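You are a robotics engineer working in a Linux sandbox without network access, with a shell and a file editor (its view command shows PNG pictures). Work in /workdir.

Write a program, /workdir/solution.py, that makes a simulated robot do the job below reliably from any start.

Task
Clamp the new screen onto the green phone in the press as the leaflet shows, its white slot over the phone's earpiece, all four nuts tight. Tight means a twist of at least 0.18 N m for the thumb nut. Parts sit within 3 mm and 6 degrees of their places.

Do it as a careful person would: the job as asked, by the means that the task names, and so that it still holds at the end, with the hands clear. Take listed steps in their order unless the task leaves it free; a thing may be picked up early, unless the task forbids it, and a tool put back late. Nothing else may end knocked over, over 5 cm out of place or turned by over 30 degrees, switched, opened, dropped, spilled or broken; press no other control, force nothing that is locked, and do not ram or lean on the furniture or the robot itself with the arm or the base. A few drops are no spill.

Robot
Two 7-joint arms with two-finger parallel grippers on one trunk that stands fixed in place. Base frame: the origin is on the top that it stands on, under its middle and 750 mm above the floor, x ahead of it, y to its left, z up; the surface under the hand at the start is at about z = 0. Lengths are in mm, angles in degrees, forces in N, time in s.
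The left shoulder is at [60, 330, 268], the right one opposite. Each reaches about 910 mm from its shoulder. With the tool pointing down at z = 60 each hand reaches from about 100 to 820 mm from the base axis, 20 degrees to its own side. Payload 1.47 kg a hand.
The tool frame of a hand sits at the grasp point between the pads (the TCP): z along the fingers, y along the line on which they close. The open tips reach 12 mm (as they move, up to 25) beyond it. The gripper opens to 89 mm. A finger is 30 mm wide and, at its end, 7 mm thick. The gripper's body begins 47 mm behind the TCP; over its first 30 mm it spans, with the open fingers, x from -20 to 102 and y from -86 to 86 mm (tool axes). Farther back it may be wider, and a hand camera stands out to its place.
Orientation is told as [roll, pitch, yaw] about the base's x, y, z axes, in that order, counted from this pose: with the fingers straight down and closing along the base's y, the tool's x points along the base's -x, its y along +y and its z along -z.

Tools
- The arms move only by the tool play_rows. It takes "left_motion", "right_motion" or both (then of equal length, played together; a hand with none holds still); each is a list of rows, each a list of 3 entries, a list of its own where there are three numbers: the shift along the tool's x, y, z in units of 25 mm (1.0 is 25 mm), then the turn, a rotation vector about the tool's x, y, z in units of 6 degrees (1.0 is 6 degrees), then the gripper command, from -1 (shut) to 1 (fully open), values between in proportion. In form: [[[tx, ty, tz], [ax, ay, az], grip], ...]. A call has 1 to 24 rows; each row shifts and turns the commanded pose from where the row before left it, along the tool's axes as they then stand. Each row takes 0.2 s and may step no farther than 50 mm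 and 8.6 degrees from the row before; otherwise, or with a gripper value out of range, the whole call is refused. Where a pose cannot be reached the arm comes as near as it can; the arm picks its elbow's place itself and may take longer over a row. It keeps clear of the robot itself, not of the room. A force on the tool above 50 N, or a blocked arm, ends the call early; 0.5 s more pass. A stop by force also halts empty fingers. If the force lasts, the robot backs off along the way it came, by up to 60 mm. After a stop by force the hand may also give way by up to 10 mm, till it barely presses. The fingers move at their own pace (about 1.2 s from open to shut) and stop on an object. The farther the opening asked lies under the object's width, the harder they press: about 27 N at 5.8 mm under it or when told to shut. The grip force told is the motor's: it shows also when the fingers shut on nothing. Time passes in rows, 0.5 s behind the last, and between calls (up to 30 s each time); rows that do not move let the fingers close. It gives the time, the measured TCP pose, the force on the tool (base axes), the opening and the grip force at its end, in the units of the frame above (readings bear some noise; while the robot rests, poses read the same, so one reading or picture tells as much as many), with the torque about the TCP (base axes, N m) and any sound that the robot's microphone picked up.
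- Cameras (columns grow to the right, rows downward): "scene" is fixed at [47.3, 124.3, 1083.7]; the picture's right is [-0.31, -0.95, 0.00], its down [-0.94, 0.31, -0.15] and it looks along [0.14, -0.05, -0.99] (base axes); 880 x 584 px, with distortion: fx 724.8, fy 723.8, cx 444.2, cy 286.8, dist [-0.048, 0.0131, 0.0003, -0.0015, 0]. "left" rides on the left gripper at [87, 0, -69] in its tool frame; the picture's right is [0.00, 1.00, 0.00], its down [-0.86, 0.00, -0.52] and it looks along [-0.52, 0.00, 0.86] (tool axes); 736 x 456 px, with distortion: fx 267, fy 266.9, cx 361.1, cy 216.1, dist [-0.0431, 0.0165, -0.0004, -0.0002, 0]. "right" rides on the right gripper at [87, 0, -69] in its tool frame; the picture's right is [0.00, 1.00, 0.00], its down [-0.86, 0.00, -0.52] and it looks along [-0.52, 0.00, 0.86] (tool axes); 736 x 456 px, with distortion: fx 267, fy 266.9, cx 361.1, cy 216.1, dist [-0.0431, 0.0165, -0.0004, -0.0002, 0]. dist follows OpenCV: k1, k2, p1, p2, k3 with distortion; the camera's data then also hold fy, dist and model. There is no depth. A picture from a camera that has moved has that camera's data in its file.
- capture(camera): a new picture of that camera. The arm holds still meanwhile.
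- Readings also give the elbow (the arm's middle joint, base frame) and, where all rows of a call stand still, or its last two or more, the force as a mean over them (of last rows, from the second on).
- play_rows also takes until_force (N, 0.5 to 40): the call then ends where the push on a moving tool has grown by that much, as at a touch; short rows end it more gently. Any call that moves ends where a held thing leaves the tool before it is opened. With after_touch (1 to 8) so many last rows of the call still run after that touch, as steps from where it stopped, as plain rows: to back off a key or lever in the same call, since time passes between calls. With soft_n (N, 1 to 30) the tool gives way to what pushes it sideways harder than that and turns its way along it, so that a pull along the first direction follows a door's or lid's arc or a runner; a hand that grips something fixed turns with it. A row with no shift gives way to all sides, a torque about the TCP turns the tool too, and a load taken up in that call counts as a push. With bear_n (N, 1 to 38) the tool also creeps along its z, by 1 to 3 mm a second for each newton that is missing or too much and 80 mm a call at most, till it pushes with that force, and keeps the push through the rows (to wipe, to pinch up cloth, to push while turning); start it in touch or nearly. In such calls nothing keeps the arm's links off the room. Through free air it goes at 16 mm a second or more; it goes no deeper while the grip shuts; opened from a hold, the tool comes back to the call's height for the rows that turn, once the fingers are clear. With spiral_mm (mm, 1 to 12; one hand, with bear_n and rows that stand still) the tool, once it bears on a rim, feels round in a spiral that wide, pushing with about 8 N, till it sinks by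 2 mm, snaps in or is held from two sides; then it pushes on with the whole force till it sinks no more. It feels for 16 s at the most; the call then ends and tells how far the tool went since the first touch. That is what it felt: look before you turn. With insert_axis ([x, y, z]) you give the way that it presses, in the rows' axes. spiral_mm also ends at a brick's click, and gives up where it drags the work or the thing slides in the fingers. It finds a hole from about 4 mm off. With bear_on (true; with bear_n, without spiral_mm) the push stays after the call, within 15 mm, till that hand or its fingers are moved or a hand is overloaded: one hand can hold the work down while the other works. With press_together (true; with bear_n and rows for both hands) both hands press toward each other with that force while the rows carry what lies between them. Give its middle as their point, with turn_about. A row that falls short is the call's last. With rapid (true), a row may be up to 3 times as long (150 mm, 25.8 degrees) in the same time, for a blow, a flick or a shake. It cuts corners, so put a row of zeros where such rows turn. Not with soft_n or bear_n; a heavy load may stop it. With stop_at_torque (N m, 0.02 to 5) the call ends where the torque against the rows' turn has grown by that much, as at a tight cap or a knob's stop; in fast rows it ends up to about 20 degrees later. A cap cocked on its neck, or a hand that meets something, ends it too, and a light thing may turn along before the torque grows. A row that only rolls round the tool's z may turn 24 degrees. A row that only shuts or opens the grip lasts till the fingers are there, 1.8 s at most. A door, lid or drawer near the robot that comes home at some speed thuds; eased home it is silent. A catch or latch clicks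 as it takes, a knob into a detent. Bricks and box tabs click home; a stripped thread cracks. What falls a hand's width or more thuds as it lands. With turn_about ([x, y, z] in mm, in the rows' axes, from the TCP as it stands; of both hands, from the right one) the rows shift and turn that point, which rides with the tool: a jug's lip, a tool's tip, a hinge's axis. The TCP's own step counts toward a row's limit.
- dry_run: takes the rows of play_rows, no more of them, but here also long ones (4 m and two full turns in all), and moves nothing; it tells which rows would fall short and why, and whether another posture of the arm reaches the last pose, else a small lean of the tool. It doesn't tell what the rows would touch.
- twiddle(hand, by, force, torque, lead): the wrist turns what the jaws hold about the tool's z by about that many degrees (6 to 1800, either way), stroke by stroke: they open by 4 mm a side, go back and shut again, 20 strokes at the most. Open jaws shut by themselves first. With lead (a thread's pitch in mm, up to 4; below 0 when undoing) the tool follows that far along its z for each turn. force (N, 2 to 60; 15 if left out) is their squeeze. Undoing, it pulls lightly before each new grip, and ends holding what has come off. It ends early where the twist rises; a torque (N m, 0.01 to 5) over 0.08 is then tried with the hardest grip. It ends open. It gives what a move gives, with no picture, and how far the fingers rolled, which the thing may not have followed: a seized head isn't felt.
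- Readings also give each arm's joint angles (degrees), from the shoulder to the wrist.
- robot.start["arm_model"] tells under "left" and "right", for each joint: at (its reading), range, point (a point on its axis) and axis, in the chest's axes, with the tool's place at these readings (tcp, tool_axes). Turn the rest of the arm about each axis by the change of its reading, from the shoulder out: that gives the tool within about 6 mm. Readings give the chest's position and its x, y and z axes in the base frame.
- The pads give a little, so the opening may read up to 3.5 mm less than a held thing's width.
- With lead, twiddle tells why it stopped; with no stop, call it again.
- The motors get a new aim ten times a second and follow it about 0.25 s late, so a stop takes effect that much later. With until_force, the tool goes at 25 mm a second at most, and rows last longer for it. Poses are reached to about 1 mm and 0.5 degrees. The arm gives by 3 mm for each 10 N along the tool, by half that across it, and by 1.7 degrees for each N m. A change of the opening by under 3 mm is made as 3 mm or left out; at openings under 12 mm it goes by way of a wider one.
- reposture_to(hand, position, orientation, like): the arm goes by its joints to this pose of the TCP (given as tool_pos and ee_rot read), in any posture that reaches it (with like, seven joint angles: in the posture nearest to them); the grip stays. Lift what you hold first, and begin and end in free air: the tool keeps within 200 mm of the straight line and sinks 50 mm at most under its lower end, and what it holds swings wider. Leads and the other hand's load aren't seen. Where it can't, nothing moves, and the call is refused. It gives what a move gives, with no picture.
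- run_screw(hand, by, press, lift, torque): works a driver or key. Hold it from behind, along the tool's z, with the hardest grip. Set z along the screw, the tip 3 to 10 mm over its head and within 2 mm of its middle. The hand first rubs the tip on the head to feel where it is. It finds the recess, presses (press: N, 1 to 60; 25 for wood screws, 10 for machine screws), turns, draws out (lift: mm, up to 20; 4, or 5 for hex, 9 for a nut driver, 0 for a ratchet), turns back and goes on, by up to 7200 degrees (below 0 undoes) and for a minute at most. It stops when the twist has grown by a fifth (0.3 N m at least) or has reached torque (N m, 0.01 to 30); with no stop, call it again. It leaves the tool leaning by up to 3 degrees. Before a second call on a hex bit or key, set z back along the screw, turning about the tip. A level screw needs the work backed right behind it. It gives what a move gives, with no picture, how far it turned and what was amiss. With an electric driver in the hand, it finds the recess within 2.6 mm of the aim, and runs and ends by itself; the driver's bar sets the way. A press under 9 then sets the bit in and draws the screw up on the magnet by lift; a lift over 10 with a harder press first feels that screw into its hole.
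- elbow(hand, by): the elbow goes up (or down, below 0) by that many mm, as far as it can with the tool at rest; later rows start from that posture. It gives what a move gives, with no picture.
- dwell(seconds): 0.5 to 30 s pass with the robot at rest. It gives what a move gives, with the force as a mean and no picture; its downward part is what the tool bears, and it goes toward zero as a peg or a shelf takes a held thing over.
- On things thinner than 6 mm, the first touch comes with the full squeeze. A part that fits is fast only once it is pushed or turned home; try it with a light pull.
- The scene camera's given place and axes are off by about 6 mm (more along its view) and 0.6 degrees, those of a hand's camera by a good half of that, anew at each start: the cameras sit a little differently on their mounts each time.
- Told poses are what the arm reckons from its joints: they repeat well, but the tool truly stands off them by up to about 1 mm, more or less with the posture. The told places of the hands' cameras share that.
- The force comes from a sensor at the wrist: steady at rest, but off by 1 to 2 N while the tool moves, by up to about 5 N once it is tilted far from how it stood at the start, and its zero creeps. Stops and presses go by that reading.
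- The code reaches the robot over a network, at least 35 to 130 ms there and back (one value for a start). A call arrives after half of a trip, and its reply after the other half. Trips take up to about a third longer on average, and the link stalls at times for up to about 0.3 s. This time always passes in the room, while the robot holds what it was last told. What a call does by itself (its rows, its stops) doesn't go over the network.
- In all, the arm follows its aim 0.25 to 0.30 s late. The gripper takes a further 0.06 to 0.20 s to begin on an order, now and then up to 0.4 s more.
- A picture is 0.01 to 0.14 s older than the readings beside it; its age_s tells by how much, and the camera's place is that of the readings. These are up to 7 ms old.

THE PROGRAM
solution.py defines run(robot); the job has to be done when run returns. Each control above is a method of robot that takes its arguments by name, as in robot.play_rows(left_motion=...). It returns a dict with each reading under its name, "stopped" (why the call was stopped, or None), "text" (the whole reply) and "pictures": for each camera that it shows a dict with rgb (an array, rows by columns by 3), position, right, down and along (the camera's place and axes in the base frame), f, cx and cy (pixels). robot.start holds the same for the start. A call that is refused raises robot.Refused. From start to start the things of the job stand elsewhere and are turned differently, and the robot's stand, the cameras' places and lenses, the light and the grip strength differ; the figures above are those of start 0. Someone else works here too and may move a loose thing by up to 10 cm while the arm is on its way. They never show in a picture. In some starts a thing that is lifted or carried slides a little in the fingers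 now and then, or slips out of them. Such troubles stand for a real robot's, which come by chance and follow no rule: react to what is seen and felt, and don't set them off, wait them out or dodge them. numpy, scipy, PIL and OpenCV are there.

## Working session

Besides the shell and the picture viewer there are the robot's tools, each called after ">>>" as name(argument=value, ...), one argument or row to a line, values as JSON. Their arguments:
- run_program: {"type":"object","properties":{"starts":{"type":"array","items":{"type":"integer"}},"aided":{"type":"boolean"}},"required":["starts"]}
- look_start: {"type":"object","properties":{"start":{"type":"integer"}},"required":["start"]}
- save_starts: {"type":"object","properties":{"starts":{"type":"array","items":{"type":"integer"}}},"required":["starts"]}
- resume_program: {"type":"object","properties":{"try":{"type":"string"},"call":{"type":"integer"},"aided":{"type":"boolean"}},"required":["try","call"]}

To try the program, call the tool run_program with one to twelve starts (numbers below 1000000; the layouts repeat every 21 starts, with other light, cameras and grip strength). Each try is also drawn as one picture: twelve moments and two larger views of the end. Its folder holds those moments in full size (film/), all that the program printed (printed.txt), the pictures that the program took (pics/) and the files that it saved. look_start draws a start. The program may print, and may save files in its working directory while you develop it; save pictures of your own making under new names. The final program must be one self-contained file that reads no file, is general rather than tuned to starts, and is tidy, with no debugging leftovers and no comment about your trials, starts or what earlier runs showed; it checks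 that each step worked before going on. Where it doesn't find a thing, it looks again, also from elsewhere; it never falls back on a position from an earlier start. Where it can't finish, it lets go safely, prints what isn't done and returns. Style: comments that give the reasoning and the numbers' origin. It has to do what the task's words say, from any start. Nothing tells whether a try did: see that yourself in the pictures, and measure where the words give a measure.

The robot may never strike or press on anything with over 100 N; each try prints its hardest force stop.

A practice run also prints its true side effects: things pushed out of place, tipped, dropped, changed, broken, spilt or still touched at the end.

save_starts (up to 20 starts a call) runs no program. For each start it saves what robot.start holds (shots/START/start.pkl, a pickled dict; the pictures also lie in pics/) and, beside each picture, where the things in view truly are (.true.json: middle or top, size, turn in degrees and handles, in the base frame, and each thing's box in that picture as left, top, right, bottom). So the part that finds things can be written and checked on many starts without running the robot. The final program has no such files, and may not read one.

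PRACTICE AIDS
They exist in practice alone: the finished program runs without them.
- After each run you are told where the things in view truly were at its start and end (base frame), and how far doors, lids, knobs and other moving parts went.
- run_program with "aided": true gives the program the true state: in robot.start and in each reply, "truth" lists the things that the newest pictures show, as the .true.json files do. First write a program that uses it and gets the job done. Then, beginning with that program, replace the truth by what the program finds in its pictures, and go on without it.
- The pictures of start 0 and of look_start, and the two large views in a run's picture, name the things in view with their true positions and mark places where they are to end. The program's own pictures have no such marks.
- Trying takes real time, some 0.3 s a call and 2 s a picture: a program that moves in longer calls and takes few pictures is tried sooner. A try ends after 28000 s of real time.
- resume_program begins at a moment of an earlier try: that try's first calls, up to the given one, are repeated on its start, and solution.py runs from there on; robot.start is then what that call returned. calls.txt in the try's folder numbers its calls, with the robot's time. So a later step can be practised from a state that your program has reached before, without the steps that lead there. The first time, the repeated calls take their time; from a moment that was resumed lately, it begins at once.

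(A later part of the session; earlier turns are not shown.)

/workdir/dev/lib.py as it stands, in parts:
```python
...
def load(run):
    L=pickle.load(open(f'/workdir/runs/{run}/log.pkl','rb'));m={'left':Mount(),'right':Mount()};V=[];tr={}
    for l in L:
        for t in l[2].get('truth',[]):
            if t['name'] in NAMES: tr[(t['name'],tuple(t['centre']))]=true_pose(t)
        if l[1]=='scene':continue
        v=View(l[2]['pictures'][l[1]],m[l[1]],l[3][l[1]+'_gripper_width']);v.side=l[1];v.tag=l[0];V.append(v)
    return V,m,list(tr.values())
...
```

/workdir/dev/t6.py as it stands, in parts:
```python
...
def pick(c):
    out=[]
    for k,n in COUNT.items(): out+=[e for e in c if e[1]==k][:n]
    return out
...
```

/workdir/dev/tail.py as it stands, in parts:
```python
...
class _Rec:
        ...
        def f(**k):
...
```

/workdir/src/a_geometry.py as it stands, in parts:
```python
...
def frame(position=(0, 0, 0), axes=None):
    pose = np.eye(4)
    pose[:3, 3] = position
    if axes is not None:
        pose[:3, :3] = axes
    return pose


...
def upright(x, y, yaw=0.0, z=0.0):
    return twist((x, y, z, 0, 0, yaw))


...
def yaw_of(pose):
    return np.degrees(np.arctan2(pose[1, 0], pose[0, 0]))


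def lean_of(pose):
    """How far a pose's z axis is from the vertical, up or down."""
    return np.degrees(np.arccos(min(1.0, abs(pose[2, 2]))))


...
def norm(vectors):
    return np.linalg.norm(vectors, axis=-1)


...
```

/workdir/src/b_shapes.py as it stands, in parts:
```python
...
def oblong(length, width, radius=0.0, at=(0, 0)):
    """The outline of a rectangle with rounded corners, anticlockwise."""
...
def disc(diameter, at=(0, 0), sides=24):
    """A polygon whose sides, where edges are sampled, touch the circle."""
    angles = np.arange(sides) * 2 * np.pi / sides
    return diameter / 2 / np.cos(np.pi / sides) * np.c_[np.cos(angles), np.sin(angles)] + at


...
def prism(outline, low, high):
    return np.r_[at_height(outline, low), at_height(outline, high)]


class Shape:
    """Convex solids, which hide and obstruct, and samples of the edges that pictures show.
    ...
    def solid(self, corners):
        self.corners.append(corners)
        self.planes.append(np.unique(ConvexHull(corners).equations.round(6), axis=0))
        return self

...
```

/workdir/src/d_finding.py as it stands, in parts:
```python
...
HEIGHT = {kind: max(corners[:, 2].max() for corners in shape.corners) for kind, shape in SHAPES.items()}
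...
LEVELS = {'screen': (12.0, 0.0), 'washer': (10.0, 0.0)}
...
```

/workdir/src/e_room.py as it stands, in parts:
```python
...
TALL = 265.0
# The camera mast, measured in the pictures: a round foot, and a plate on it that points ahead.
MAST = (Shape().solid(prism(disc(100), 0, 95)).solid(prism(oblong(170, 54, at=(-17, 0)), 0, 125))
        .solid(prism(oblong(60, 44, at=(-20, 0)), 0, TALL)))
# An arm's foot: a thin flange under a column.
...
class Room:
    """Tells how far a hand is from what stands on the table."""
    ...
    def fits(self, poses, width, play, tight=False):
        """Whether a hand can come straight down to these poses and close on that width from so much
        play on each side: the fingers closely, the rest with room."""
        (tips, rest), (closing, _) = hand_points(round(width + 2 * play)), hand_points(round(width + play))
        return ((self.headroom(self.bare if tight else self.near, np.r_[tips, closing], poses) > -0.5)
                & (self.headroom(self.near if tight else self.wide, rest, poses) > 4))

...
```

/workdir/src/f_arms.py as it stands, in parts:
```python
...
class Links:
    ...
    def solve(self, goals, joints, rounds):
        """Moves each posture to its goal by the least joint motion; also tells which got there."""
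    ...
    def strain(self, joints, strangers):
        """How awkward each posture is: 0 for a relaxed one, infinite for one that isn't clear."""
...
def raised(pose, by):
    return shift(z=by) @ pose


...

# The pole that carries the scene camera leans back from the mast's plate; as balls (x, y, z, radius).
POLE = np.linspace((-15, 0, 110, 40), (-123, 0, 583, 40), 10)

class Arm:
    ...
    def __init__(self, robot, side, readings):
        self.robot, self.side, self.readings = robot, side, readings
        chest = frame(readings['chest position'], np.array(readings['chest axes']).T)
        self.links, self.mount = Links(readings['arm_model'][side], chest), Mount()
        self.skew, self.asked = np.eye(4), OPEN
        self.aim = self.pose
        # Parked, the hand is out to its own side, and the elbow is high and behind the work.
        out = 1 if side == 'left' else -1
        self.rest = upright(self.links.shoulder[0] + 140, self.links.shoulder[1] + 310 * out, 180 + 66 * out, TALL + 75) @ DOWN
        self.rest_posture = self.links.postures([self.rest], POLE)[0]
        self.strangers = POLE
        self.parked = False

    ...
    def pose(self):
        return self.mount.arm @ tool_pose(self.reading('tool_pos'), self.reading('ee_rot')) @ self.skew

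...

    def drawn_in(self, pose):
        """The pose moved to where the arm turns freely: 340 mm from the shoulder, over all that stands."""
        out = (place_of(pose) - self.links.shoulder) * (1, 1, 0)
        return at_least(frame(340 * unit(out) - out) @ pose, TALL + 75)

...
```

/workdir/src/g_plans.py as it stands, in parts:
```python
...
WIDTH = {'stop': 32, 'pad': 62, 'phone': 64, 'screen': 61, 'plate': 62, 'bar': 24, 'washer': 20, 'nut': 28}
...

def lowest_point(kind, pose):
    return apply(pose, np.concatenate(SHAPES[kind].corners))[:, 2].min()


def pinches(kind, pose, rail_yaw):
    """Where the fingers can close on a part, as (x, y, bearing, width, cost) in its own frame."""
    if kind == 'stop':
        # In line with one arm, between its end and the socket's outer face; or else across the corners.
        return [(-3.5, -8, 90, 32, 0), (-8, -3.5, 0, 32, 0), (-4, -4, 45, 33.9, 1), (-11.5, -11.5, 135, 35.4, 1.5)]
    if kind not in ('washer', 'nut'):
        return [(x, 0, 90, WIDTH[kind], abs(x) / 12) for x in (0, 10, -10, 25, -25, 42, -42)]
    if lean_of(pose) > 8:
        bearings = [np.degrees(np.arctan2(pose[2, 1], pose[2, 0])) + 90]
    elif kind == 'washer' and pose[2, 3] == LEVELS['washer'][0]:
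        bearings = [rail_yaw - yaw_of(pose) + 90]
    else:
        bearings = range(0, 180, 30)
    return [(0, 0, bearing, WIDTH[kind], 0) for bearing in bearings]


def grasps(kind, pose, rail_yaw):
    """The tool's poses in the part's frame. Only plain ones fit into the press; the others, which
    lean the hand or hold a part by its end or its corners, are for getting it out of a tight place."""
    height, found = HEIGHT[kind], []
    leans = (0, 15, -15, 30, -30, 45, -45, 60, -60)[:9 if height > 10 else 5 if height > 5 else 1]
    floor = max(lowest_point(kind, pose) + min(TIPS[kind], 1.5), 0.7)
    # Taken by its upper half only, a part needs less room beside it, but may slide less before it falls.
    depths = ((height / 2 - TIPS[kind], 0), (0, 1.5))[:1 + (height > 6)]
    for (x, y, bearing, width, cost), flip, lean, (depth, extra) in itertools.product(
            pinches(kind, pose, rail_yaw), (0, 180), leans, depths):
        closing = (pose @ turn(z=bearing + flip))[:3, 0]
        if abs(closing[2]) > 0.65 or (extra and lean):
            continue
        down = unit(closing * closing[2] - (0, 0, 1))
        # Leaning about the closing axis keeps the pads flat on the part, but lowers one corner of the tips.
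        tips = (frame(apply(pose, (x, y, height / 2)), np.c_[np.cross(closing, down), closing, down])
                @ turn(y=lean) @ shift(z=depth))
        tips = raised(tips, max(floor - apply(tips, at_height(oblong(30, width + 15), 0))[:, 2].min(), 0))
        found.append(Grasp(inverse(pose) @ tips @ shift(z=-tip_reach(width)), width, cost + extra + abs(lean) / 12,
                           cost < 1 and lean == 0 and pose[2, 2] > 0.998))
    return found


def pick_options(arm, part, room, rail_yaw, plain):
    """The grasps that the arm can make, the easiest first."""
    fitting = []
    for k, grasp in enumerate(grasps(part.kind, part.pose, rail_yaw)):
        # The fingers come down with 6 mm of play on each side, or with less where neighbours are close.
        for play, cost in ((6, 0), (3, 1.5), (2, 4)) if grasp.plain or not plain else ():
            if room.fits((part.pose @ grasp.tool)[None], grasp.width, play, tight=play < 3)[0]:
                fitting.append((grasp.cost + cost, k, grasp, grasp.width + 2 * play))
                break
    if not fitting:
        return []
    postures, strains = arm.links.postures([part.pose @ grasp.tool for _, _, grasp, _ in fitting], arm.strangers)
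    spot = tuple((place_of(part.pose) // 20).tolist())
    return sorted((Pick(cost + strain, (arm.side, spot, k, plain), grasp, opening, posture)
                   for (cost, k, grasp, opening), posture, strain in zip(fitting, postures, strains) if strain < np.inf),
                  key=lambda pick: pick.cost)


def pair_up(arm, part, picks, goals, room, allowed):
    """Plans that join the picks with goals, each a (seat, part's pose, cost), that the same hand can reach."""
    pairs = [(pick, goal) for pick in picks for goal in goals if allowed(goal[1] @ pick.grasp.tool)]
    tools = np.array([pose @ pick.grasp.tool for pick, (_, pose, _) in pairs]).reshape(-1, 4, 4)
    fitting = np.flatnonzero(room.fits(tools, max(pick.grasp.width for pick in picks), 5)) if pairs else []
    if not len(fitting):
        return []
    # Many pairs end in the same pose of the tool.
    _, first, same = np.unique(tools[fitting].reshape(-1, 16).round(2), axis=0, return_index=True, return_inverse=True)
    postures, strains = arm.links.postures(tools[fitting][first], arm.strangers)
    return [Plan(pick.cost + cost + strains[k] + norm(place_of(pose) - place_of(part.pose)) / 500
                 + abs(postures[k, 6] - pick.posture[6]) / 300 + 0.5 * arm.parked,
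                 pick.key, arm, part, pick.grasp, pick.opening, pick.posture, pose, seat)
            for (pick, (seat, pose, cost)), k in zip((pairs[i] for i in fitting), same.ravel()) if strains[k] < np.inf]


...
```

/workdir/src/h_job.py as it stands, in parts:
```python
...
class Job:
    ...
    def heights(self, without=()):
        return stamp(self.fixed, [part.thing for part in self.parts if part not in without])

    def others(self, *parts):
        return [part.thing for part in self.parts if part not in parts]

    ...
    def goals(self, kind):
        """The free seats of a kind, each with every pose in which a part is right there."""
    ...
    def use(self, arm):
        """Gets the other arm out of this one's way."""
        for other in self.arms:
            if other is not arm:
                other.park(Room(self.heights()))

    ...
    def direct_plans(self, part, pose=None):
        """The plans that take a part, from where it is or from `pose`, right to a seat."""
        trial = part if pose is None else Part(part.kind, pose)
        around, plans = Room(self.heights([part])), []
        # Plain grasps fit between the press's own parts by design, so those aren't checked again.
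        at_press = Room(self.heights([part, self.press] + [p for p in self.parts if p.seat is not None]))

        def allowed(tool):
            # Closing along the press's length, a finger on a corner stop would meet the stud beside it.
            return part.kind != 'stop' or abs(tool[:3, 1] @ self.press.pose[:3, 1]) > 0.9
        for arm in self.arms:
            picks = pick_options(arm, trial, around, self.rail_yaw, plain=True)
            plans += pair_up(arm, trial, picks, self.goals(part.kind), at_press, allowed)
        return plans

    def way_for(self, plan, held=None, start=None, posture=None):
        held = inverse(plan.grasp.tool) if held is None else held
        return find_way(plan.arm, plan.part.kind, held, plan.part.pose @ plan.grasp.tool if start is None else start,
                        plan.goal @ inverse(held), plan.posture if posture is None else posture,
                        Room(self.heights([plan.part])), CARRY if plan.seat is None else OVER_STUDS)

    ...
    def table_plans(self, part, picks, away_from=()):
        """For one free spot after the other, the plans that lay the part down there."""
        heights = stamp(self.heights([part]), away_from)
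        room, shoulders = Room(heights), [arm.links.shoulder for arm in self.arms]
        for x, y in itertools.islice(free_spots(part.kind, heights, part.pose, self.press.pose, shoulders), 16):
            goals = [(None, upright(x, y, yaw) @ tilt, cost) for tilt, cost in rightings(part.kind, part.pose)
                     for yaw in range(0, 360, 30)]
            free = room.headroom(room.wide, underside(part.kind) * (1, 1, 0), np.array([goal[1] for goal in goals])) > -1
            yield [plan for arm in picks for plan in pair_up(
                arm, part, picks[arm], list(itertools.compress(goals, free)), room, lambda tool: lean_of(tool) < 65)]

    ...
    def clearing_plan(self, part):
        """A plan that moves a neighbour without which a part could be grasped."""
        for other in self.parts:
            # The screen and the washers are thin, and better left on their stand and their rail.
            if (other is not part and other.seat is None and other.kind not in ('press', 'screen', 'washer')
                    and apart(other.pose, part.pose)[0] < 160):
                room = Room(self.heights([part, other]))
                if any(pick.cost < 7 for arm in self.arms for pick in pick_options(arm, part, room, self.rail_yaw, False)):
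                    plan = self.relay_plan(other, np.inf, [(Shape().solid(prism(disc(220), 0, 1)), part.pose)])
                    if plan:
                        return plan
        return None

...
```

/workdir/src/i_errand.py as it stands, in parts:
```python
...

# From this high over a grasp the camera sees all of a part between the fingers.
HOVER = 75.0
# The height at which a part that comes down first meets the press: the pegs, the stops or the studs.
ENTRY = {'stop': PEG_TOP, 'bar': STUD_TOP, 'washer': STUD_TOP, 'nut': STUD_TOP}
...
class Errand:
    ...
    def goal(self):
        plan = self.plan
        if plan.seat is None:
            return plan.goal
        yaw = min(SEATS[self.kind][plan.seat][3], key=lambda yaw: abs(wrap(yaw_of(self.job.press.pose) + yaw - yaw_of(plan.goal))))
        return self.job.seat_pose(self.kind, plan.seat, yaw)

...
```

>>> run_program(
  starts=[0,33],
  aided=true,
)

```text
start 0: the program ran to its end; ended at 106 s after 68 calls; force stops 0; side effects: none; picture: runs/024_start0/film.png
truly, at the start (base frame, mm): press base middle [397.0, 226.0, 32.0], turned -5.0 degrees; corner stop middle [88.0, 110.0, 10.0], turned 123.0 degrees; corner stop middle [187.0, 290.0, 10.0], turned -121.0 degrees; corner stop middle [317.0, 479.0, 10.0], turned -166.0 degrees; corner stop middle [203.0, 222.0, 10.0], turned -112.0 degrees; silicone pad middle [440.0, 57.0, 3.0], turned -71.0 degrees; screenless phone middle [202.0, 449.0, 4.0], turned -115.0 degrees; new screen middle [354.0, 380.0, 13.0], turned -90.0 degrees; press plate middle [504.0, 427.0, 5.0], turned 178.0 degrees; clamp bar middle [287.0, 52.0, 6.0], turned 159.0 degrees; clamp bar middle [160.0, -99.0, 6.0], turned 131.0 degrees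; thick washer middle [242.0, -97.0, 12.0], turned -90.0 degrees; thick washer middle [292.0, -97.0, 12.0], turned -90.0 degrees; thick washer middle [342.0, -97.0, 12.0], turned -90.0 degrees; thick washer middle [392.0, -97.0, 12.0], turned -90.0 degrees; thumb nut middle [451.0, -81.0, 8.0], turned 16.0 degrees
truly, at the end (base frame, mm): press base middle [397.0, 226.0, 32.0], turned -5.0 degrees; corner stop middle [88.0, 110.0, 10.0], turned 123.0 degrees; corner stop middle [187.0, 290.0, 10.0], turned -121.0 degrees; corner stop middle [317.0, 479.0, 10.0], turned -166.0 degrees; corner stop middle [203.0, 222.0, 10.0], turned -112.0 degrees; silicone pad middle [440.0, 57.0, 3.0], turned -71.0 degrees; screenless phone middle [202.0, 449.0, 4.0], turned -115.0 degrees; new screen middle [354.0, 380.0, 13.0], turned -90.0 degrees; press plate middle [504.0, 427.0, 5.0], turned 178.0 degrees; clamp bar middle [287.0, 52.0, 6.0], turned 159.0 degrees; clamp bar middle [160.0, -99.0, 6.0], turned 131.0 degrees; thick washer middle [242.0, -97.0, 12.0], turned -90.0 degrees; thick washer middle [292.0, -97.0, 12.0], turned -90.0 degrees; thick washer middle [342.0, -97.0, 12.0], turned -90.0 degrees; thick washer middle [392.0, -97.0, 12.0], turned -90.0 degrees; thumb nut middle [451.0, -81.0, 8.0], turned 16.0 degrees

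start 33: the program ran to its end; ended at 107 s after 72 calls; force stops 0; side effects: none; picture: runs/024_start33/film.png
truly, at the start (base frame, mm): press base middle [148.0, -111.0, 32.0], turned 175.0 degrees; corner stop middle [142.0, 21.0, 10.0], turned -75.0 degrees; corner stop middle [242.0, -351.0, 10.0], turned -24.0 degrees; corner stop middle [184.0, -262.0, 10.0], turned -96.0 degrees; corner stop middle [202.0, 6.0, 10.0], turned -114.0 degrees; silicone pad middle [464.0, -210.0, 3.0], turned -93.0 degrees; screenless phone middle [198.0, 213.0, 4.0], turned -85.0 degrees; new screen middle [354.0, 180.0, 13.0], turned -90.0 degrees; press plate middle [452.0, 125.0, 5.0], turned -76.0 degrees; clamp bar middle [351.0, -162.0, 6.0], turned -91.0 degrees; clamp bar middle [424.0, -96.0, 6.0], turned -106.0 degrees; thick washer middle [242.0, -297.0, 12.0], turned -90.0 degrees; thick washer middle [292.0, -297.0, 12.0], turned -90.0 degrees; thick washer middle [342.0, -297.0, 12.0], turned -90.0 degrees; thick washer middle [392.0, -297.0, 12.0], turned -90.0 degrees; thumb nut middle [389.0, -410.0, 8.0], turned 159.0 degrees
truly, at the end (base frame, mm): press base middle [148.0, -111.0, 32.0], turned 175.0 degrees; corner stop middle [142.0, 21.0, 10.0], turned -75.0 degrees; corner stop middle [242.0, -351.0, 10.0], turned -24.0 degrees; corner stop middle [184.0, -262.0, 10.0], turned -96.0 degrees; corner stop middle [202.0, 6.0, 10.0], turned -114.0 degrees; silicone pad middle [464.0, -210.0, 3.0], turned -93.0 degrees; screenless phone middle [198.0, 213.0, 4.0], turned -85.0 degrees; new screen middle [354.0, 180.0, 13.0], turned -90.0 degrees; press plate middle [452.0, 125.0, 5.0], turned -76.0 degrees; clamp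 bar middle [351.0, -162.0, 6.0], turned -91.0 degrees; clamp bar middle [424.0, -96.0, 6.0], turned -106.0 degrees; thick washer middle [242.0, -297.0, 12.0], turned -90.0 degrees; thick washer middle [292.0, -297.0, 12.0], turned -90.0 degrees; thick washer middle [342.0, -297.0, 12.0], turned -90.0 degrees; thick washer middle [392.0, -297.0, 12.0], turned -90.0 degrees; thumb nut middle [389.0, -410.0, 8.0], turned 159.0 degrees
```

```bash
cd /workdir; cat runs/024_start0/notes.txt runs/024_start33/notes.txt | grep -v FOUND| cut -c1-110; cat > /tmp/a.py <<'E'
import pickle,cv2,numpy as np
V=pickle.load(open('runs/024_start33/mast.pkl','rb'))
ims=[(255*(v[0]/255)**.7).astype(np.uint8) for v in V]
print([v[1][:3,3].round() for v in V])
ims=[cv2.resize(i[78:378,200:530],None,fx=1.5,fy=1.5,interpolation=cv2.INTER_CUBIC) for i in ims]
while len(ims)%3: ims.append(ims[0]*0)
cv2.imwrite('/tmp/v.png',np.vstack([np.hstack(ims[i:i+3]) for i in range(0,len(ims),3)])[...,::-1])
E
python3 /tmp/a.py
```

```text
26 press [1.2 0.08 -0.34 0.00 0.00 -0.10] -0.34 0.87
28 press [0.26 0.13 0.13 0.00 0.00 -0.06] -0.21 0.76
30 table 5.7 40 False
33 d 6.0 tip 13.7 [-0.10 -0.30 0.20]
36 d 6.8 tip 13.2 [-0.50 -1.3 0.90]
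39 d 8.1 tip 6.1 [0.10 -0.20 0.10]
42 d 9.2 tip 6.1 [-0.10 0.00 -0.20]
45 d 10.1 tip 5.9 [-0.30 -0.10 0.60]
48 d 10.9 tip 5.9 [-0.40 0.00 0.50]
51 d 11.7 tip 6.1 [-0.10 0.00 0.40]
54 d 13.2 tip 6.1 [-0.30 -0.10 0.50]
57 d 14.7 tip 5.8 [-1.9 0.60 4.2]
60 d 14.3 tip 5.9 [-0.30 -0.30 0.50]
63 d 16.2 tip 6.0 [-0.10 0.20 0.00]
66 d 17.0 tip 5.8 [0.00 0.10 -0.30]
68 press [-0.38 0.33 0.16 0.00 0.00 0.04] -0.04 0.79
cpu 13
38 REFUSED reposture_to it found no way there; nothing moved
40 REFUSED reposture_to it found no way there; nothing moved
41 REFUSED reposture_to it found no way there; nothing moved
41 skip [100 110 290] 0 there is no free way for the right hand
54 mast 0 0 42 110 (row 14: the arm would meet the robot's body; shor
55 mast 0 0 80 100 (row 15: the arm would meet the robot's body; shor
56 mast 0 -45 42 80 (row 17: the arm would meet the robot's body; shor
57 mast 0 -45 80 60 (row 19: the arm would meet the robot's body; shor
59 mast 90 0 42 100 (row 15: the arm would meet the robot's body; shor
60 mast 90 0 80 80 (row 17: the arm would meet the robot's body; shor
61 mast 90 -45 42 80 (row 17: the arm would meet the robot's body; shor
62 mast 90 -45 80 60 (row 19: the arm would meet the robot's body; shor
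64 mast 180 0 42 60 (row 19: the arm would meet the robot's body; shor
65 mast 180 0 80 50 (row 20: the arm would meet the robot's body; shor
66 mast 180 -45 42 80 (row 17: the arm would meet the robot's body; shor
67 mast 180 -45 80 60 (row 19: the arm would meet the robot's body; shor
69 mast 270 0 42 100 (row 15: the arm would meet the robot's body; shor
70 mast 270 0 80 80 (row 17: the arm would meet the robot's body; shor
71 mast 270 -45 42 80 (row 17: the arm would meet the robot's body; shor
72 mast 270 -45 80 60 (row 19: the arm would meet the robot's body; shor
cpu 13
[array([ 194., -149.,  234.]), array([233.,   4., 224.]), array([190., 157., 235.]), array([104., 112., 294.]), array([ 104., -108.,  295.])]
```

View /tmp/v.png

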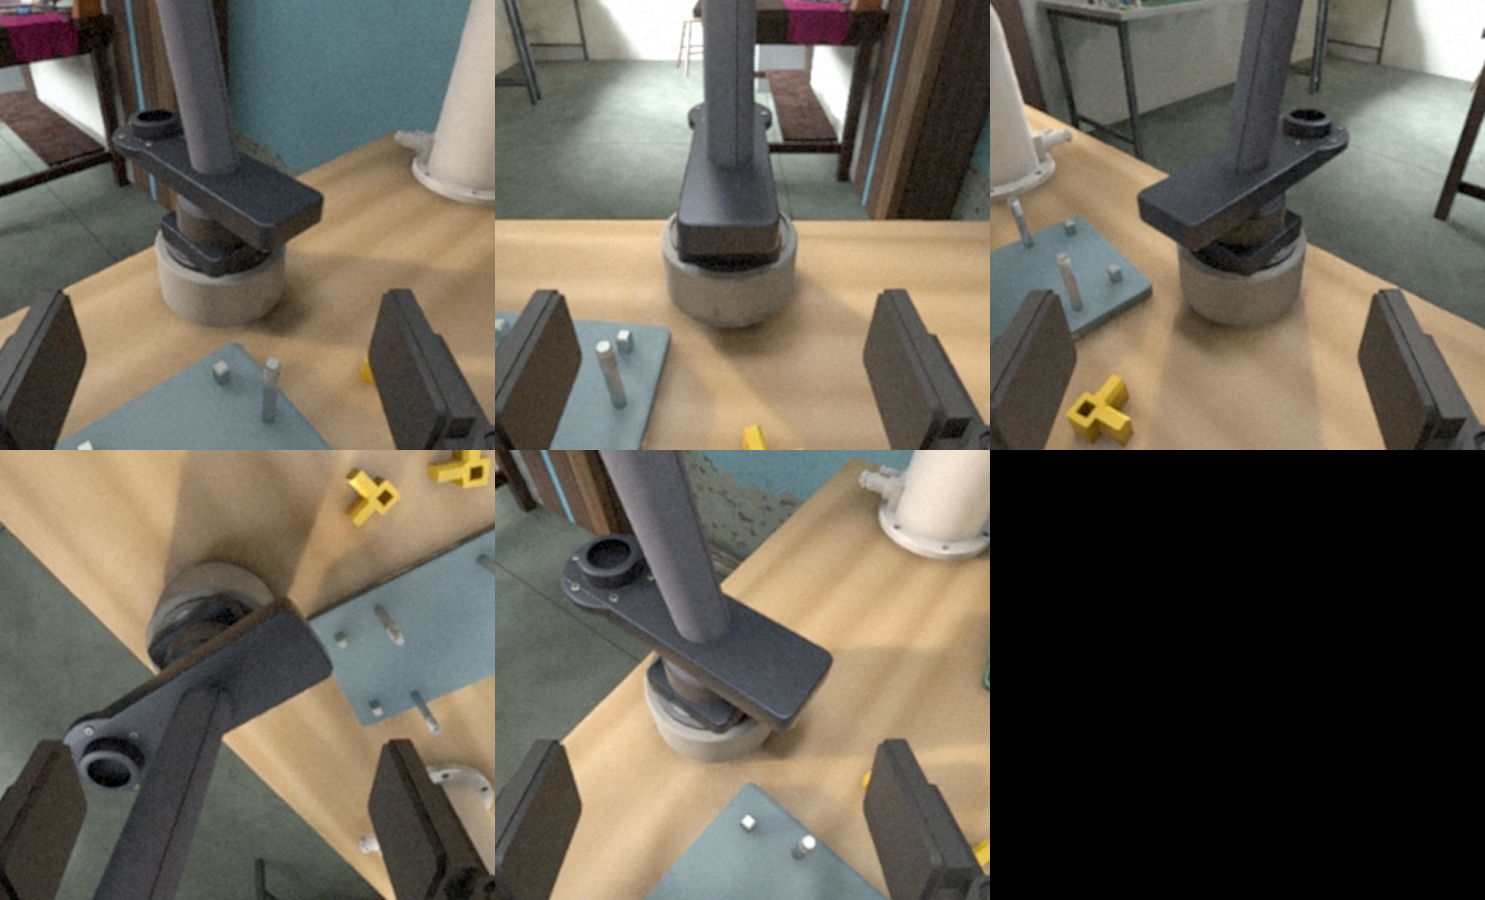

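```bash
cd /workdir; cat > /tmp/a.py <<'E'
import pickle,cv2,numpy as np
np.set_printoptions(precision=0,suppress=True)
V=pickle.load(open('runs/024_start33/mast.pkl','rb'))
def ray(u,v):
    k=int(u//495)+3*int(v//450);_,P,f,c,d=V[k];px=np.array([[[(u%495+.5)/1.5-.5+200,(v%450+.5)/1.5-.5+78]]])
    x=cv2.undistortPoints(px,np.array([[f[0],0,c[0]],[0,f[1],c[1]],[0,0,1]]),np.array(d,float))[0,0]
    r=P[:3,:3]@np.r_[x,1];return P[:3,3],r/np.linalg.norm(r)
def tri(*uv):
    A=0;b=0
    for u in uv: o,r=ray(*u);M=np.eye(3)-np.outer(r,r);A=A+M;b=b+M@o
    return np.linalg.solve(A,b)
print('corner +y',tri((323,196),(777,224),(1183,229),(833,657),(283,597)))
print('corner -y',tri((277,227),(681,224),(1139,203),(786,718),(333,671)))
print('under -y',tri((276,249),(683,254),(1142,221)))
print('pole foot',tri((213,165),(730,158),(1251,163),(703,632)))
print('pole up',tri((190,20),(728,14),(1272,16)))
def on(u,z): o,r=ray(*u);return o+r*(z-o[2])/r[2]
print('foot',on((730,325),0),[on(u,z) for z in (40,50) for u in ((730,288),(663,240))])
E
python3 /tmp/a.py
```

```text
corner +y [ 74.  26. 105.]
corner -y [ 74. -21. 105.]
under -y [ 76. -20.  90.]
pole foot [ -2.   1. 104.]
pole up [-22.   1. 194.]
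foot [47.  2. -0.] [array([50.,  2., 40.]), array([  2., -47.,  40.]), array([60.,  3., 50.]), array([ 14., -45.,  50.])]
```

```bash
cd /workdir
python3 - <<'E'
p='/workdir/src/e_room.py';s=open(p).read()
s=s.replace('''MAST = (Shape().solid(prism(disc(100), 0, 95)).solid(prism(oblong(170, 54, at=(-17, 0)), 0, 125))
        .solid(prism(oblong(60, 44, at=(-20, 0)), 0, TALL)))''','''MAST = (Shape().solid(prism(disc(98), 0, 65)).solid(prism(oblong(190, 52, at=(-18, 2)), 0, 106))
        .solid(prism(oblong(70, 32, at=(-22, 0)), 0, TALL)))''')
open(p,'w').write(s)
p='/workdir/src/f_arms.py';s=open(p).read()
s=s.replace("POLE = np.linspace((-15, 0, 110, 40), (-123, 0, 583, 40), 10)","POLE = np.linspace((-2, 0, 104, 35), (-110, 0, 583, 35), 12)")
s=s.replace('''        # Parked, the hand is out to its own side, and the elbow is high and behind the work.''','''        # Parked, the hand is out to its own side, far enough for the upper arm to stand straight up.''')
s=s.replace("upright(self.links.shoulder[0] + 140, self.links.shoulder[1] + 310 * out, 180 + 66 * out, TALL + 75)","upright(*self.links.shoulder[:2] + (260, 370 * out), 180 + 55 * out, TALL + 75)")
open(p,'w').write(s)
p='/workdir/src/g_plans.py';s=open(p).read()
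a=s.index("def pinches(");b=s.index("def grasps(")
s=s[:a]+'''def pinches(kind, pose, rail_yaw):
    """Where the fingers can close on a part, as (x, y, bearing, width, cost, the most lean) in its own frame."""
    if kind == 'stop':
        # In line with an arm, from its end to the socket's outer face; across an arm's end; across the corners.
        return [(-3.5, -8, 90, 32, 0, 60), (-8, -3.5, 0, 32, 0, 60), (-3.5, -27, 0, 9, 2.5, 0), (-27, -3.5, 90, 9, 2.5, 0),
                (-4, -4, 45, 33.9, 1, 30), (-11.5, -11.5, 135, 35.4, 1.5, 60)]
    # A leaning pad holds a thin part by one corner only.
    lean = 60 if HEIGHT[kind] > 10 else 30 if HEIGHT[kind] > 5 else 0
    if kind not in ('washer', 'nut'):
        return [(x, 0, 90, WIDTH[kind], abs(x) / 12, lean) for x in (0, 10, -10, 25, -25, 42, -42)]
    if lean_of(pose) > 8:
        bearings = [np.degrees(np.arctan2(pose[2, 1], pose[2, 0])) + 90]
    elif kind == 'washer' and pose[2, 3] == LEVELS['washer'][0]:
        bearings = [rail_yaw - yaw_of(pose) + 90]
    else:
        bearings = range(0, 180, 30)
    return [(0, 0, bearing, WIDTH[kind], 0, lean) for bearing in bearings]


'''+s[b:]
s=s.replace('''    """The tool's poses in the part's frame. Only plain ones fit into the press; the others, which
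    lean the hand or hold a part by its end or its corners, are for getting it out of a tight place."""''','''    """The tool's poses in the part's frame. Only plain ones, square to a level part, are sure enough
    for the press; the others are for getting a part out of a tight place or back on its feet."""''')
s=s.replace('''    leans = (0, 15, -15, 30, -30, 45, -45, 60, -60)[:9 if height > 10 else 5 if height > 5 else 1]
''','')
s=s.replace('''    for (x, y, bearing, width, cost), flip, lean, (depth, extra) in itertools.product(
            pinches(kind, pose, rail_yaw), (0, 180), leans, depths):''','''    for (x, y, bearing, width, cost, most), flip, lean, (depth, extra) in itertools.product(
            pinches(kind, pose, rail_yaw), (0, 180), range(-60, 61, 15), depths):''')
s=s.replace("if abs(closing[2]) > 0.65 or (extra and lean):","if abs(closing[2]) > 0.65 or abs(lean) > (0 if extra else most):")
s=s.replace("cost < 1 and lean == 0 and pose[2, 2] > 0.998","abs(x) < 28 and bearing % 90 * (kind == 'stop') == 0 and lean == 0 and pose[2, 2] > 0.998")
s=s.replace('''    postures, strains = arm.links.postures([part.pose @ grasp.tool for _, _, grasp, _ in fitting], arm.strangers)
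''','''    postures, strains = arm.approaches(np.array([part.pose @ grasp.tool for _, _, grasp, _ in fitting]))
''')
a=s.index("def pair_up(");b=s.index("    if not len(fitting)")
s=s[:a]+'''def pair_up(arm, part, picks, goals, room):
    """Plans that join the picks with goals, each a (seat, part's pose, cost), that the same hand can reach."""
    pairs = [(pick, goal) for pick in picks for goal in goals if (goal[1] @ pick.grasp.tool)[2, 2] < -0.45]
    tools = np.array([raised(pose, drop_gap(part.kind)) @ pick.grasp.tool for pick, (_, pose, _) in pairs])
    fitting = [k for k, (pick, (seat, _, _)) in enumerate(pairs)
               if room.fits(tools[k:k + 1], pick.grasp.width, 5, tight=seat is not None)[0]]
'''+s[b:]
s=s.replace("    if not len(fitting):","    if not fitting:")
s=s.replace("postures, strains = arm.links.postures(tools[fitting][first], arm.strangers)","postures, strains = arm.approaches(tools[fitting][first])")
s=s.replace('''def lowest_point(''','''def drop_gap(kind):
    """Tips that reach past a thin part stop short of what it is laid on, and it falls the rest."""
    return {'screen': 4.0, 'washer': 2.0}.get(kind, 0.0)


def lowest_point(''')
open(p,'w').write(s)
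p='/workdir/src/f_arms.py';s=open(p).read()
s=s.replace('''    def drawn_in(self''','''    def approaches(self, goals):
        """The easiest posture for each goal, and its strain there or on coming down to it from above."""
        postures, strains = self.links.postures(goals, self.strangers)
        above, reached = self.links.solve(raised(goals, HOVER), postures, 8)
        return postures, np.maximum(strains, np.where(reached, self.links.strain(above, self.strangers), np.inf))

    def drawn_in(self''')
s=s.replace('''# The pole that carries''','''# From this high over a grasp the camera sees all of a part between the fingers.
HOVER = 75.0
# The pole that carries''')
open(p,'w').write(s)
p='/workdir/src/i_errand.py';s=open(p).read()
s=s.replace('''# From this high over a grasp the camera sees all of a part between the fingers.
HOVER = 75.0
''','')
open(p,'w').write(s)
p='/workdir/src/h_job.py';s=open(p).read()
a=s.index("        around, plans = Room");b=s.index("    def way_for")
s=s[:a]+'''        room, goals = self.room(part), self.goals(part.kind)
        return [plan for arm in self.arms
                for plan in pair_up(arm, trial, pick_options(arm, trial, room, self.rail_yaw, plain=True), goals, room)]

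'''+s[b:]
s=s.replace('''            yield [plan for arm in picks for plan in pair_up(
                arm, part, picks[arm], list(itertools.compress(goals, free)), room, lambda tool: lean_of(tool) < 65)]''','''            yield [plan for arm in picks for plan in pair_up(arm, part, picks[arm], list(itertools.compress(goals, free)), room)]''')
s=s.replace('''    def others(self''','''    def room(self, *without):
        return Room(self.heights(without))

    def others(self''')
s=s.replace("Room(self.heights([plan.part]))","self.room(plan.part)").replace("Room(self.heights([part]))","self.room(part)").replace("Room(self.heights([part, other]))","self.room(part, other)").replace("Room(self.heights())","self.room()")
open(p,'w').write(s)
E
export OMP_NUM_THREADS=1; time python3 dev/t11.py
```

```text
21:rlr*rr*lllllllllllll t10
22:rl*l*llllll R:bar[68 204]r c4.9 L30 q7 lllllll*l*l t12
2:rr*l R:stop[154 287]r c4.7 L30 q6 lllllllllrlllrl t11
3:rl*l*lllll*l*lllrlllr*l t12
4:r R:stop[222 362]l c4.4 L15 q67 l*l*l R:pad[375 156]r c5.8 L15 q1 lllll*lllllllll t13
5:lll*ll*llll*lllllll*l*l t13
6:rl*l R:stop[91 -4]l c4.5 L30 q-6 ll R:phone[275 272]r c5.0 L0 TIGHT q1 rrlllllllllrr t11
7:lr*l*llllll R:bar[149 338]l c9.7 L30 q48 llllllll*l t13
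8:rrl R:stop[169 346]l c4.1 L30 q24 lllll R:bar[123 433]l c4.1 L30 q-23 l R:bar[84 212]r c4.6 L30 q7 lllrrrrrl t12
9:rrl R:stop[168 293]r c4.9 L15 q5 rr R:phone[190 500]l c5.0 L15 q6 lllllllrrrrr*l t11
10:l R:stop[179 268]l c4.2 L30 q-53 l R:stop[160 307]r c4.3 L15 q4 l*lllllllllrlllr*l t11
11:rrlll*rrlllllllllrr t9
33:lll NOWAYstop[191 -270]l * D:stop[184 -10]r c6.2 L0 q-1 lrlllllllllllr t36
13:rrl* D:stop[284 500]l c5.2 L0 q-2 rllll*rrrrllrr*l t39
14:rrl*ll R:phone[283 486]r c7.2 L30 q-1  NOPARK  R:phone[270 516]l c4.3 L0 q2 lllrlllllllll t12
15:rlr*l R:pad[469 69]l c4.2 L0 TIGHT q0 lllllrrrlllllr t11
16:rrl R:stop[144 269]r c4.0 L30 q4 ll*lllllllllllrl t11
17:r*r R:stop[42 227]l c5.3 L30 q57 r FAIL stop[array([102, -9])]r R:phone[179 446]l c4.2 L15 q-55 llllrrrrrrrrr t12
18:r*r*l R:stop[201 329]r c8.8 L30 TIGHT q4 llllll*lllrlrll R:nut[43 74]r c5.4 L45 q-6 l t14
19:lrl*lllllllllrrr*r*r*l t11
20:rr*r R:stop[147 342]r c4.6 L30 q6 rr R:phone[159 458]l c4.6 L30 q-44 llllllllllll*l t11
real	2m53.719s
user	5m23.429s
sys	0m7.301s
```

```bash
cd /workdir; wc -l src/*.py dev/*.py
```

```text
   102 src/a_geometry.py
   171 src/b_shapes.py
   232 src/c_vision.py
   260 src/d_finding.py
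   131 src/e_room.py
   274 src/f_arms.py
   196 src/g_plans.py
   218 src/h_job.py
   157 src/i_errand.py
     9 dev/calls.py
    85 dev/core0.py
    15 dev/e1.py
    45 dev/e2.py
    34 dev/e3.py
    23 dev/e4.py
    26 dev/e5.py
    39 dev/e6.py
    25 dev/e7.py
    28 dev/e8.py
    41 dev/e9.py
    49 dev/lib.py
    66 dev/mlib.py
    38 dev/replay.py
     9 dev/sheet.py
    26 dev/t1.py
     9 dev/t10.py
    30 dev/t11.py
    11 dev/t12.py
    27 dev/t13.py
    17 dev/t2.py
    22 dev/t3.py
    23 dev/t4.py
    34 dev/t5.py
    34 dev/t6.py
     7 dev/t7.py
    19 dev/t8.py
    10 dev/t9.py
    44 dev/tail.py
  2586 total
```

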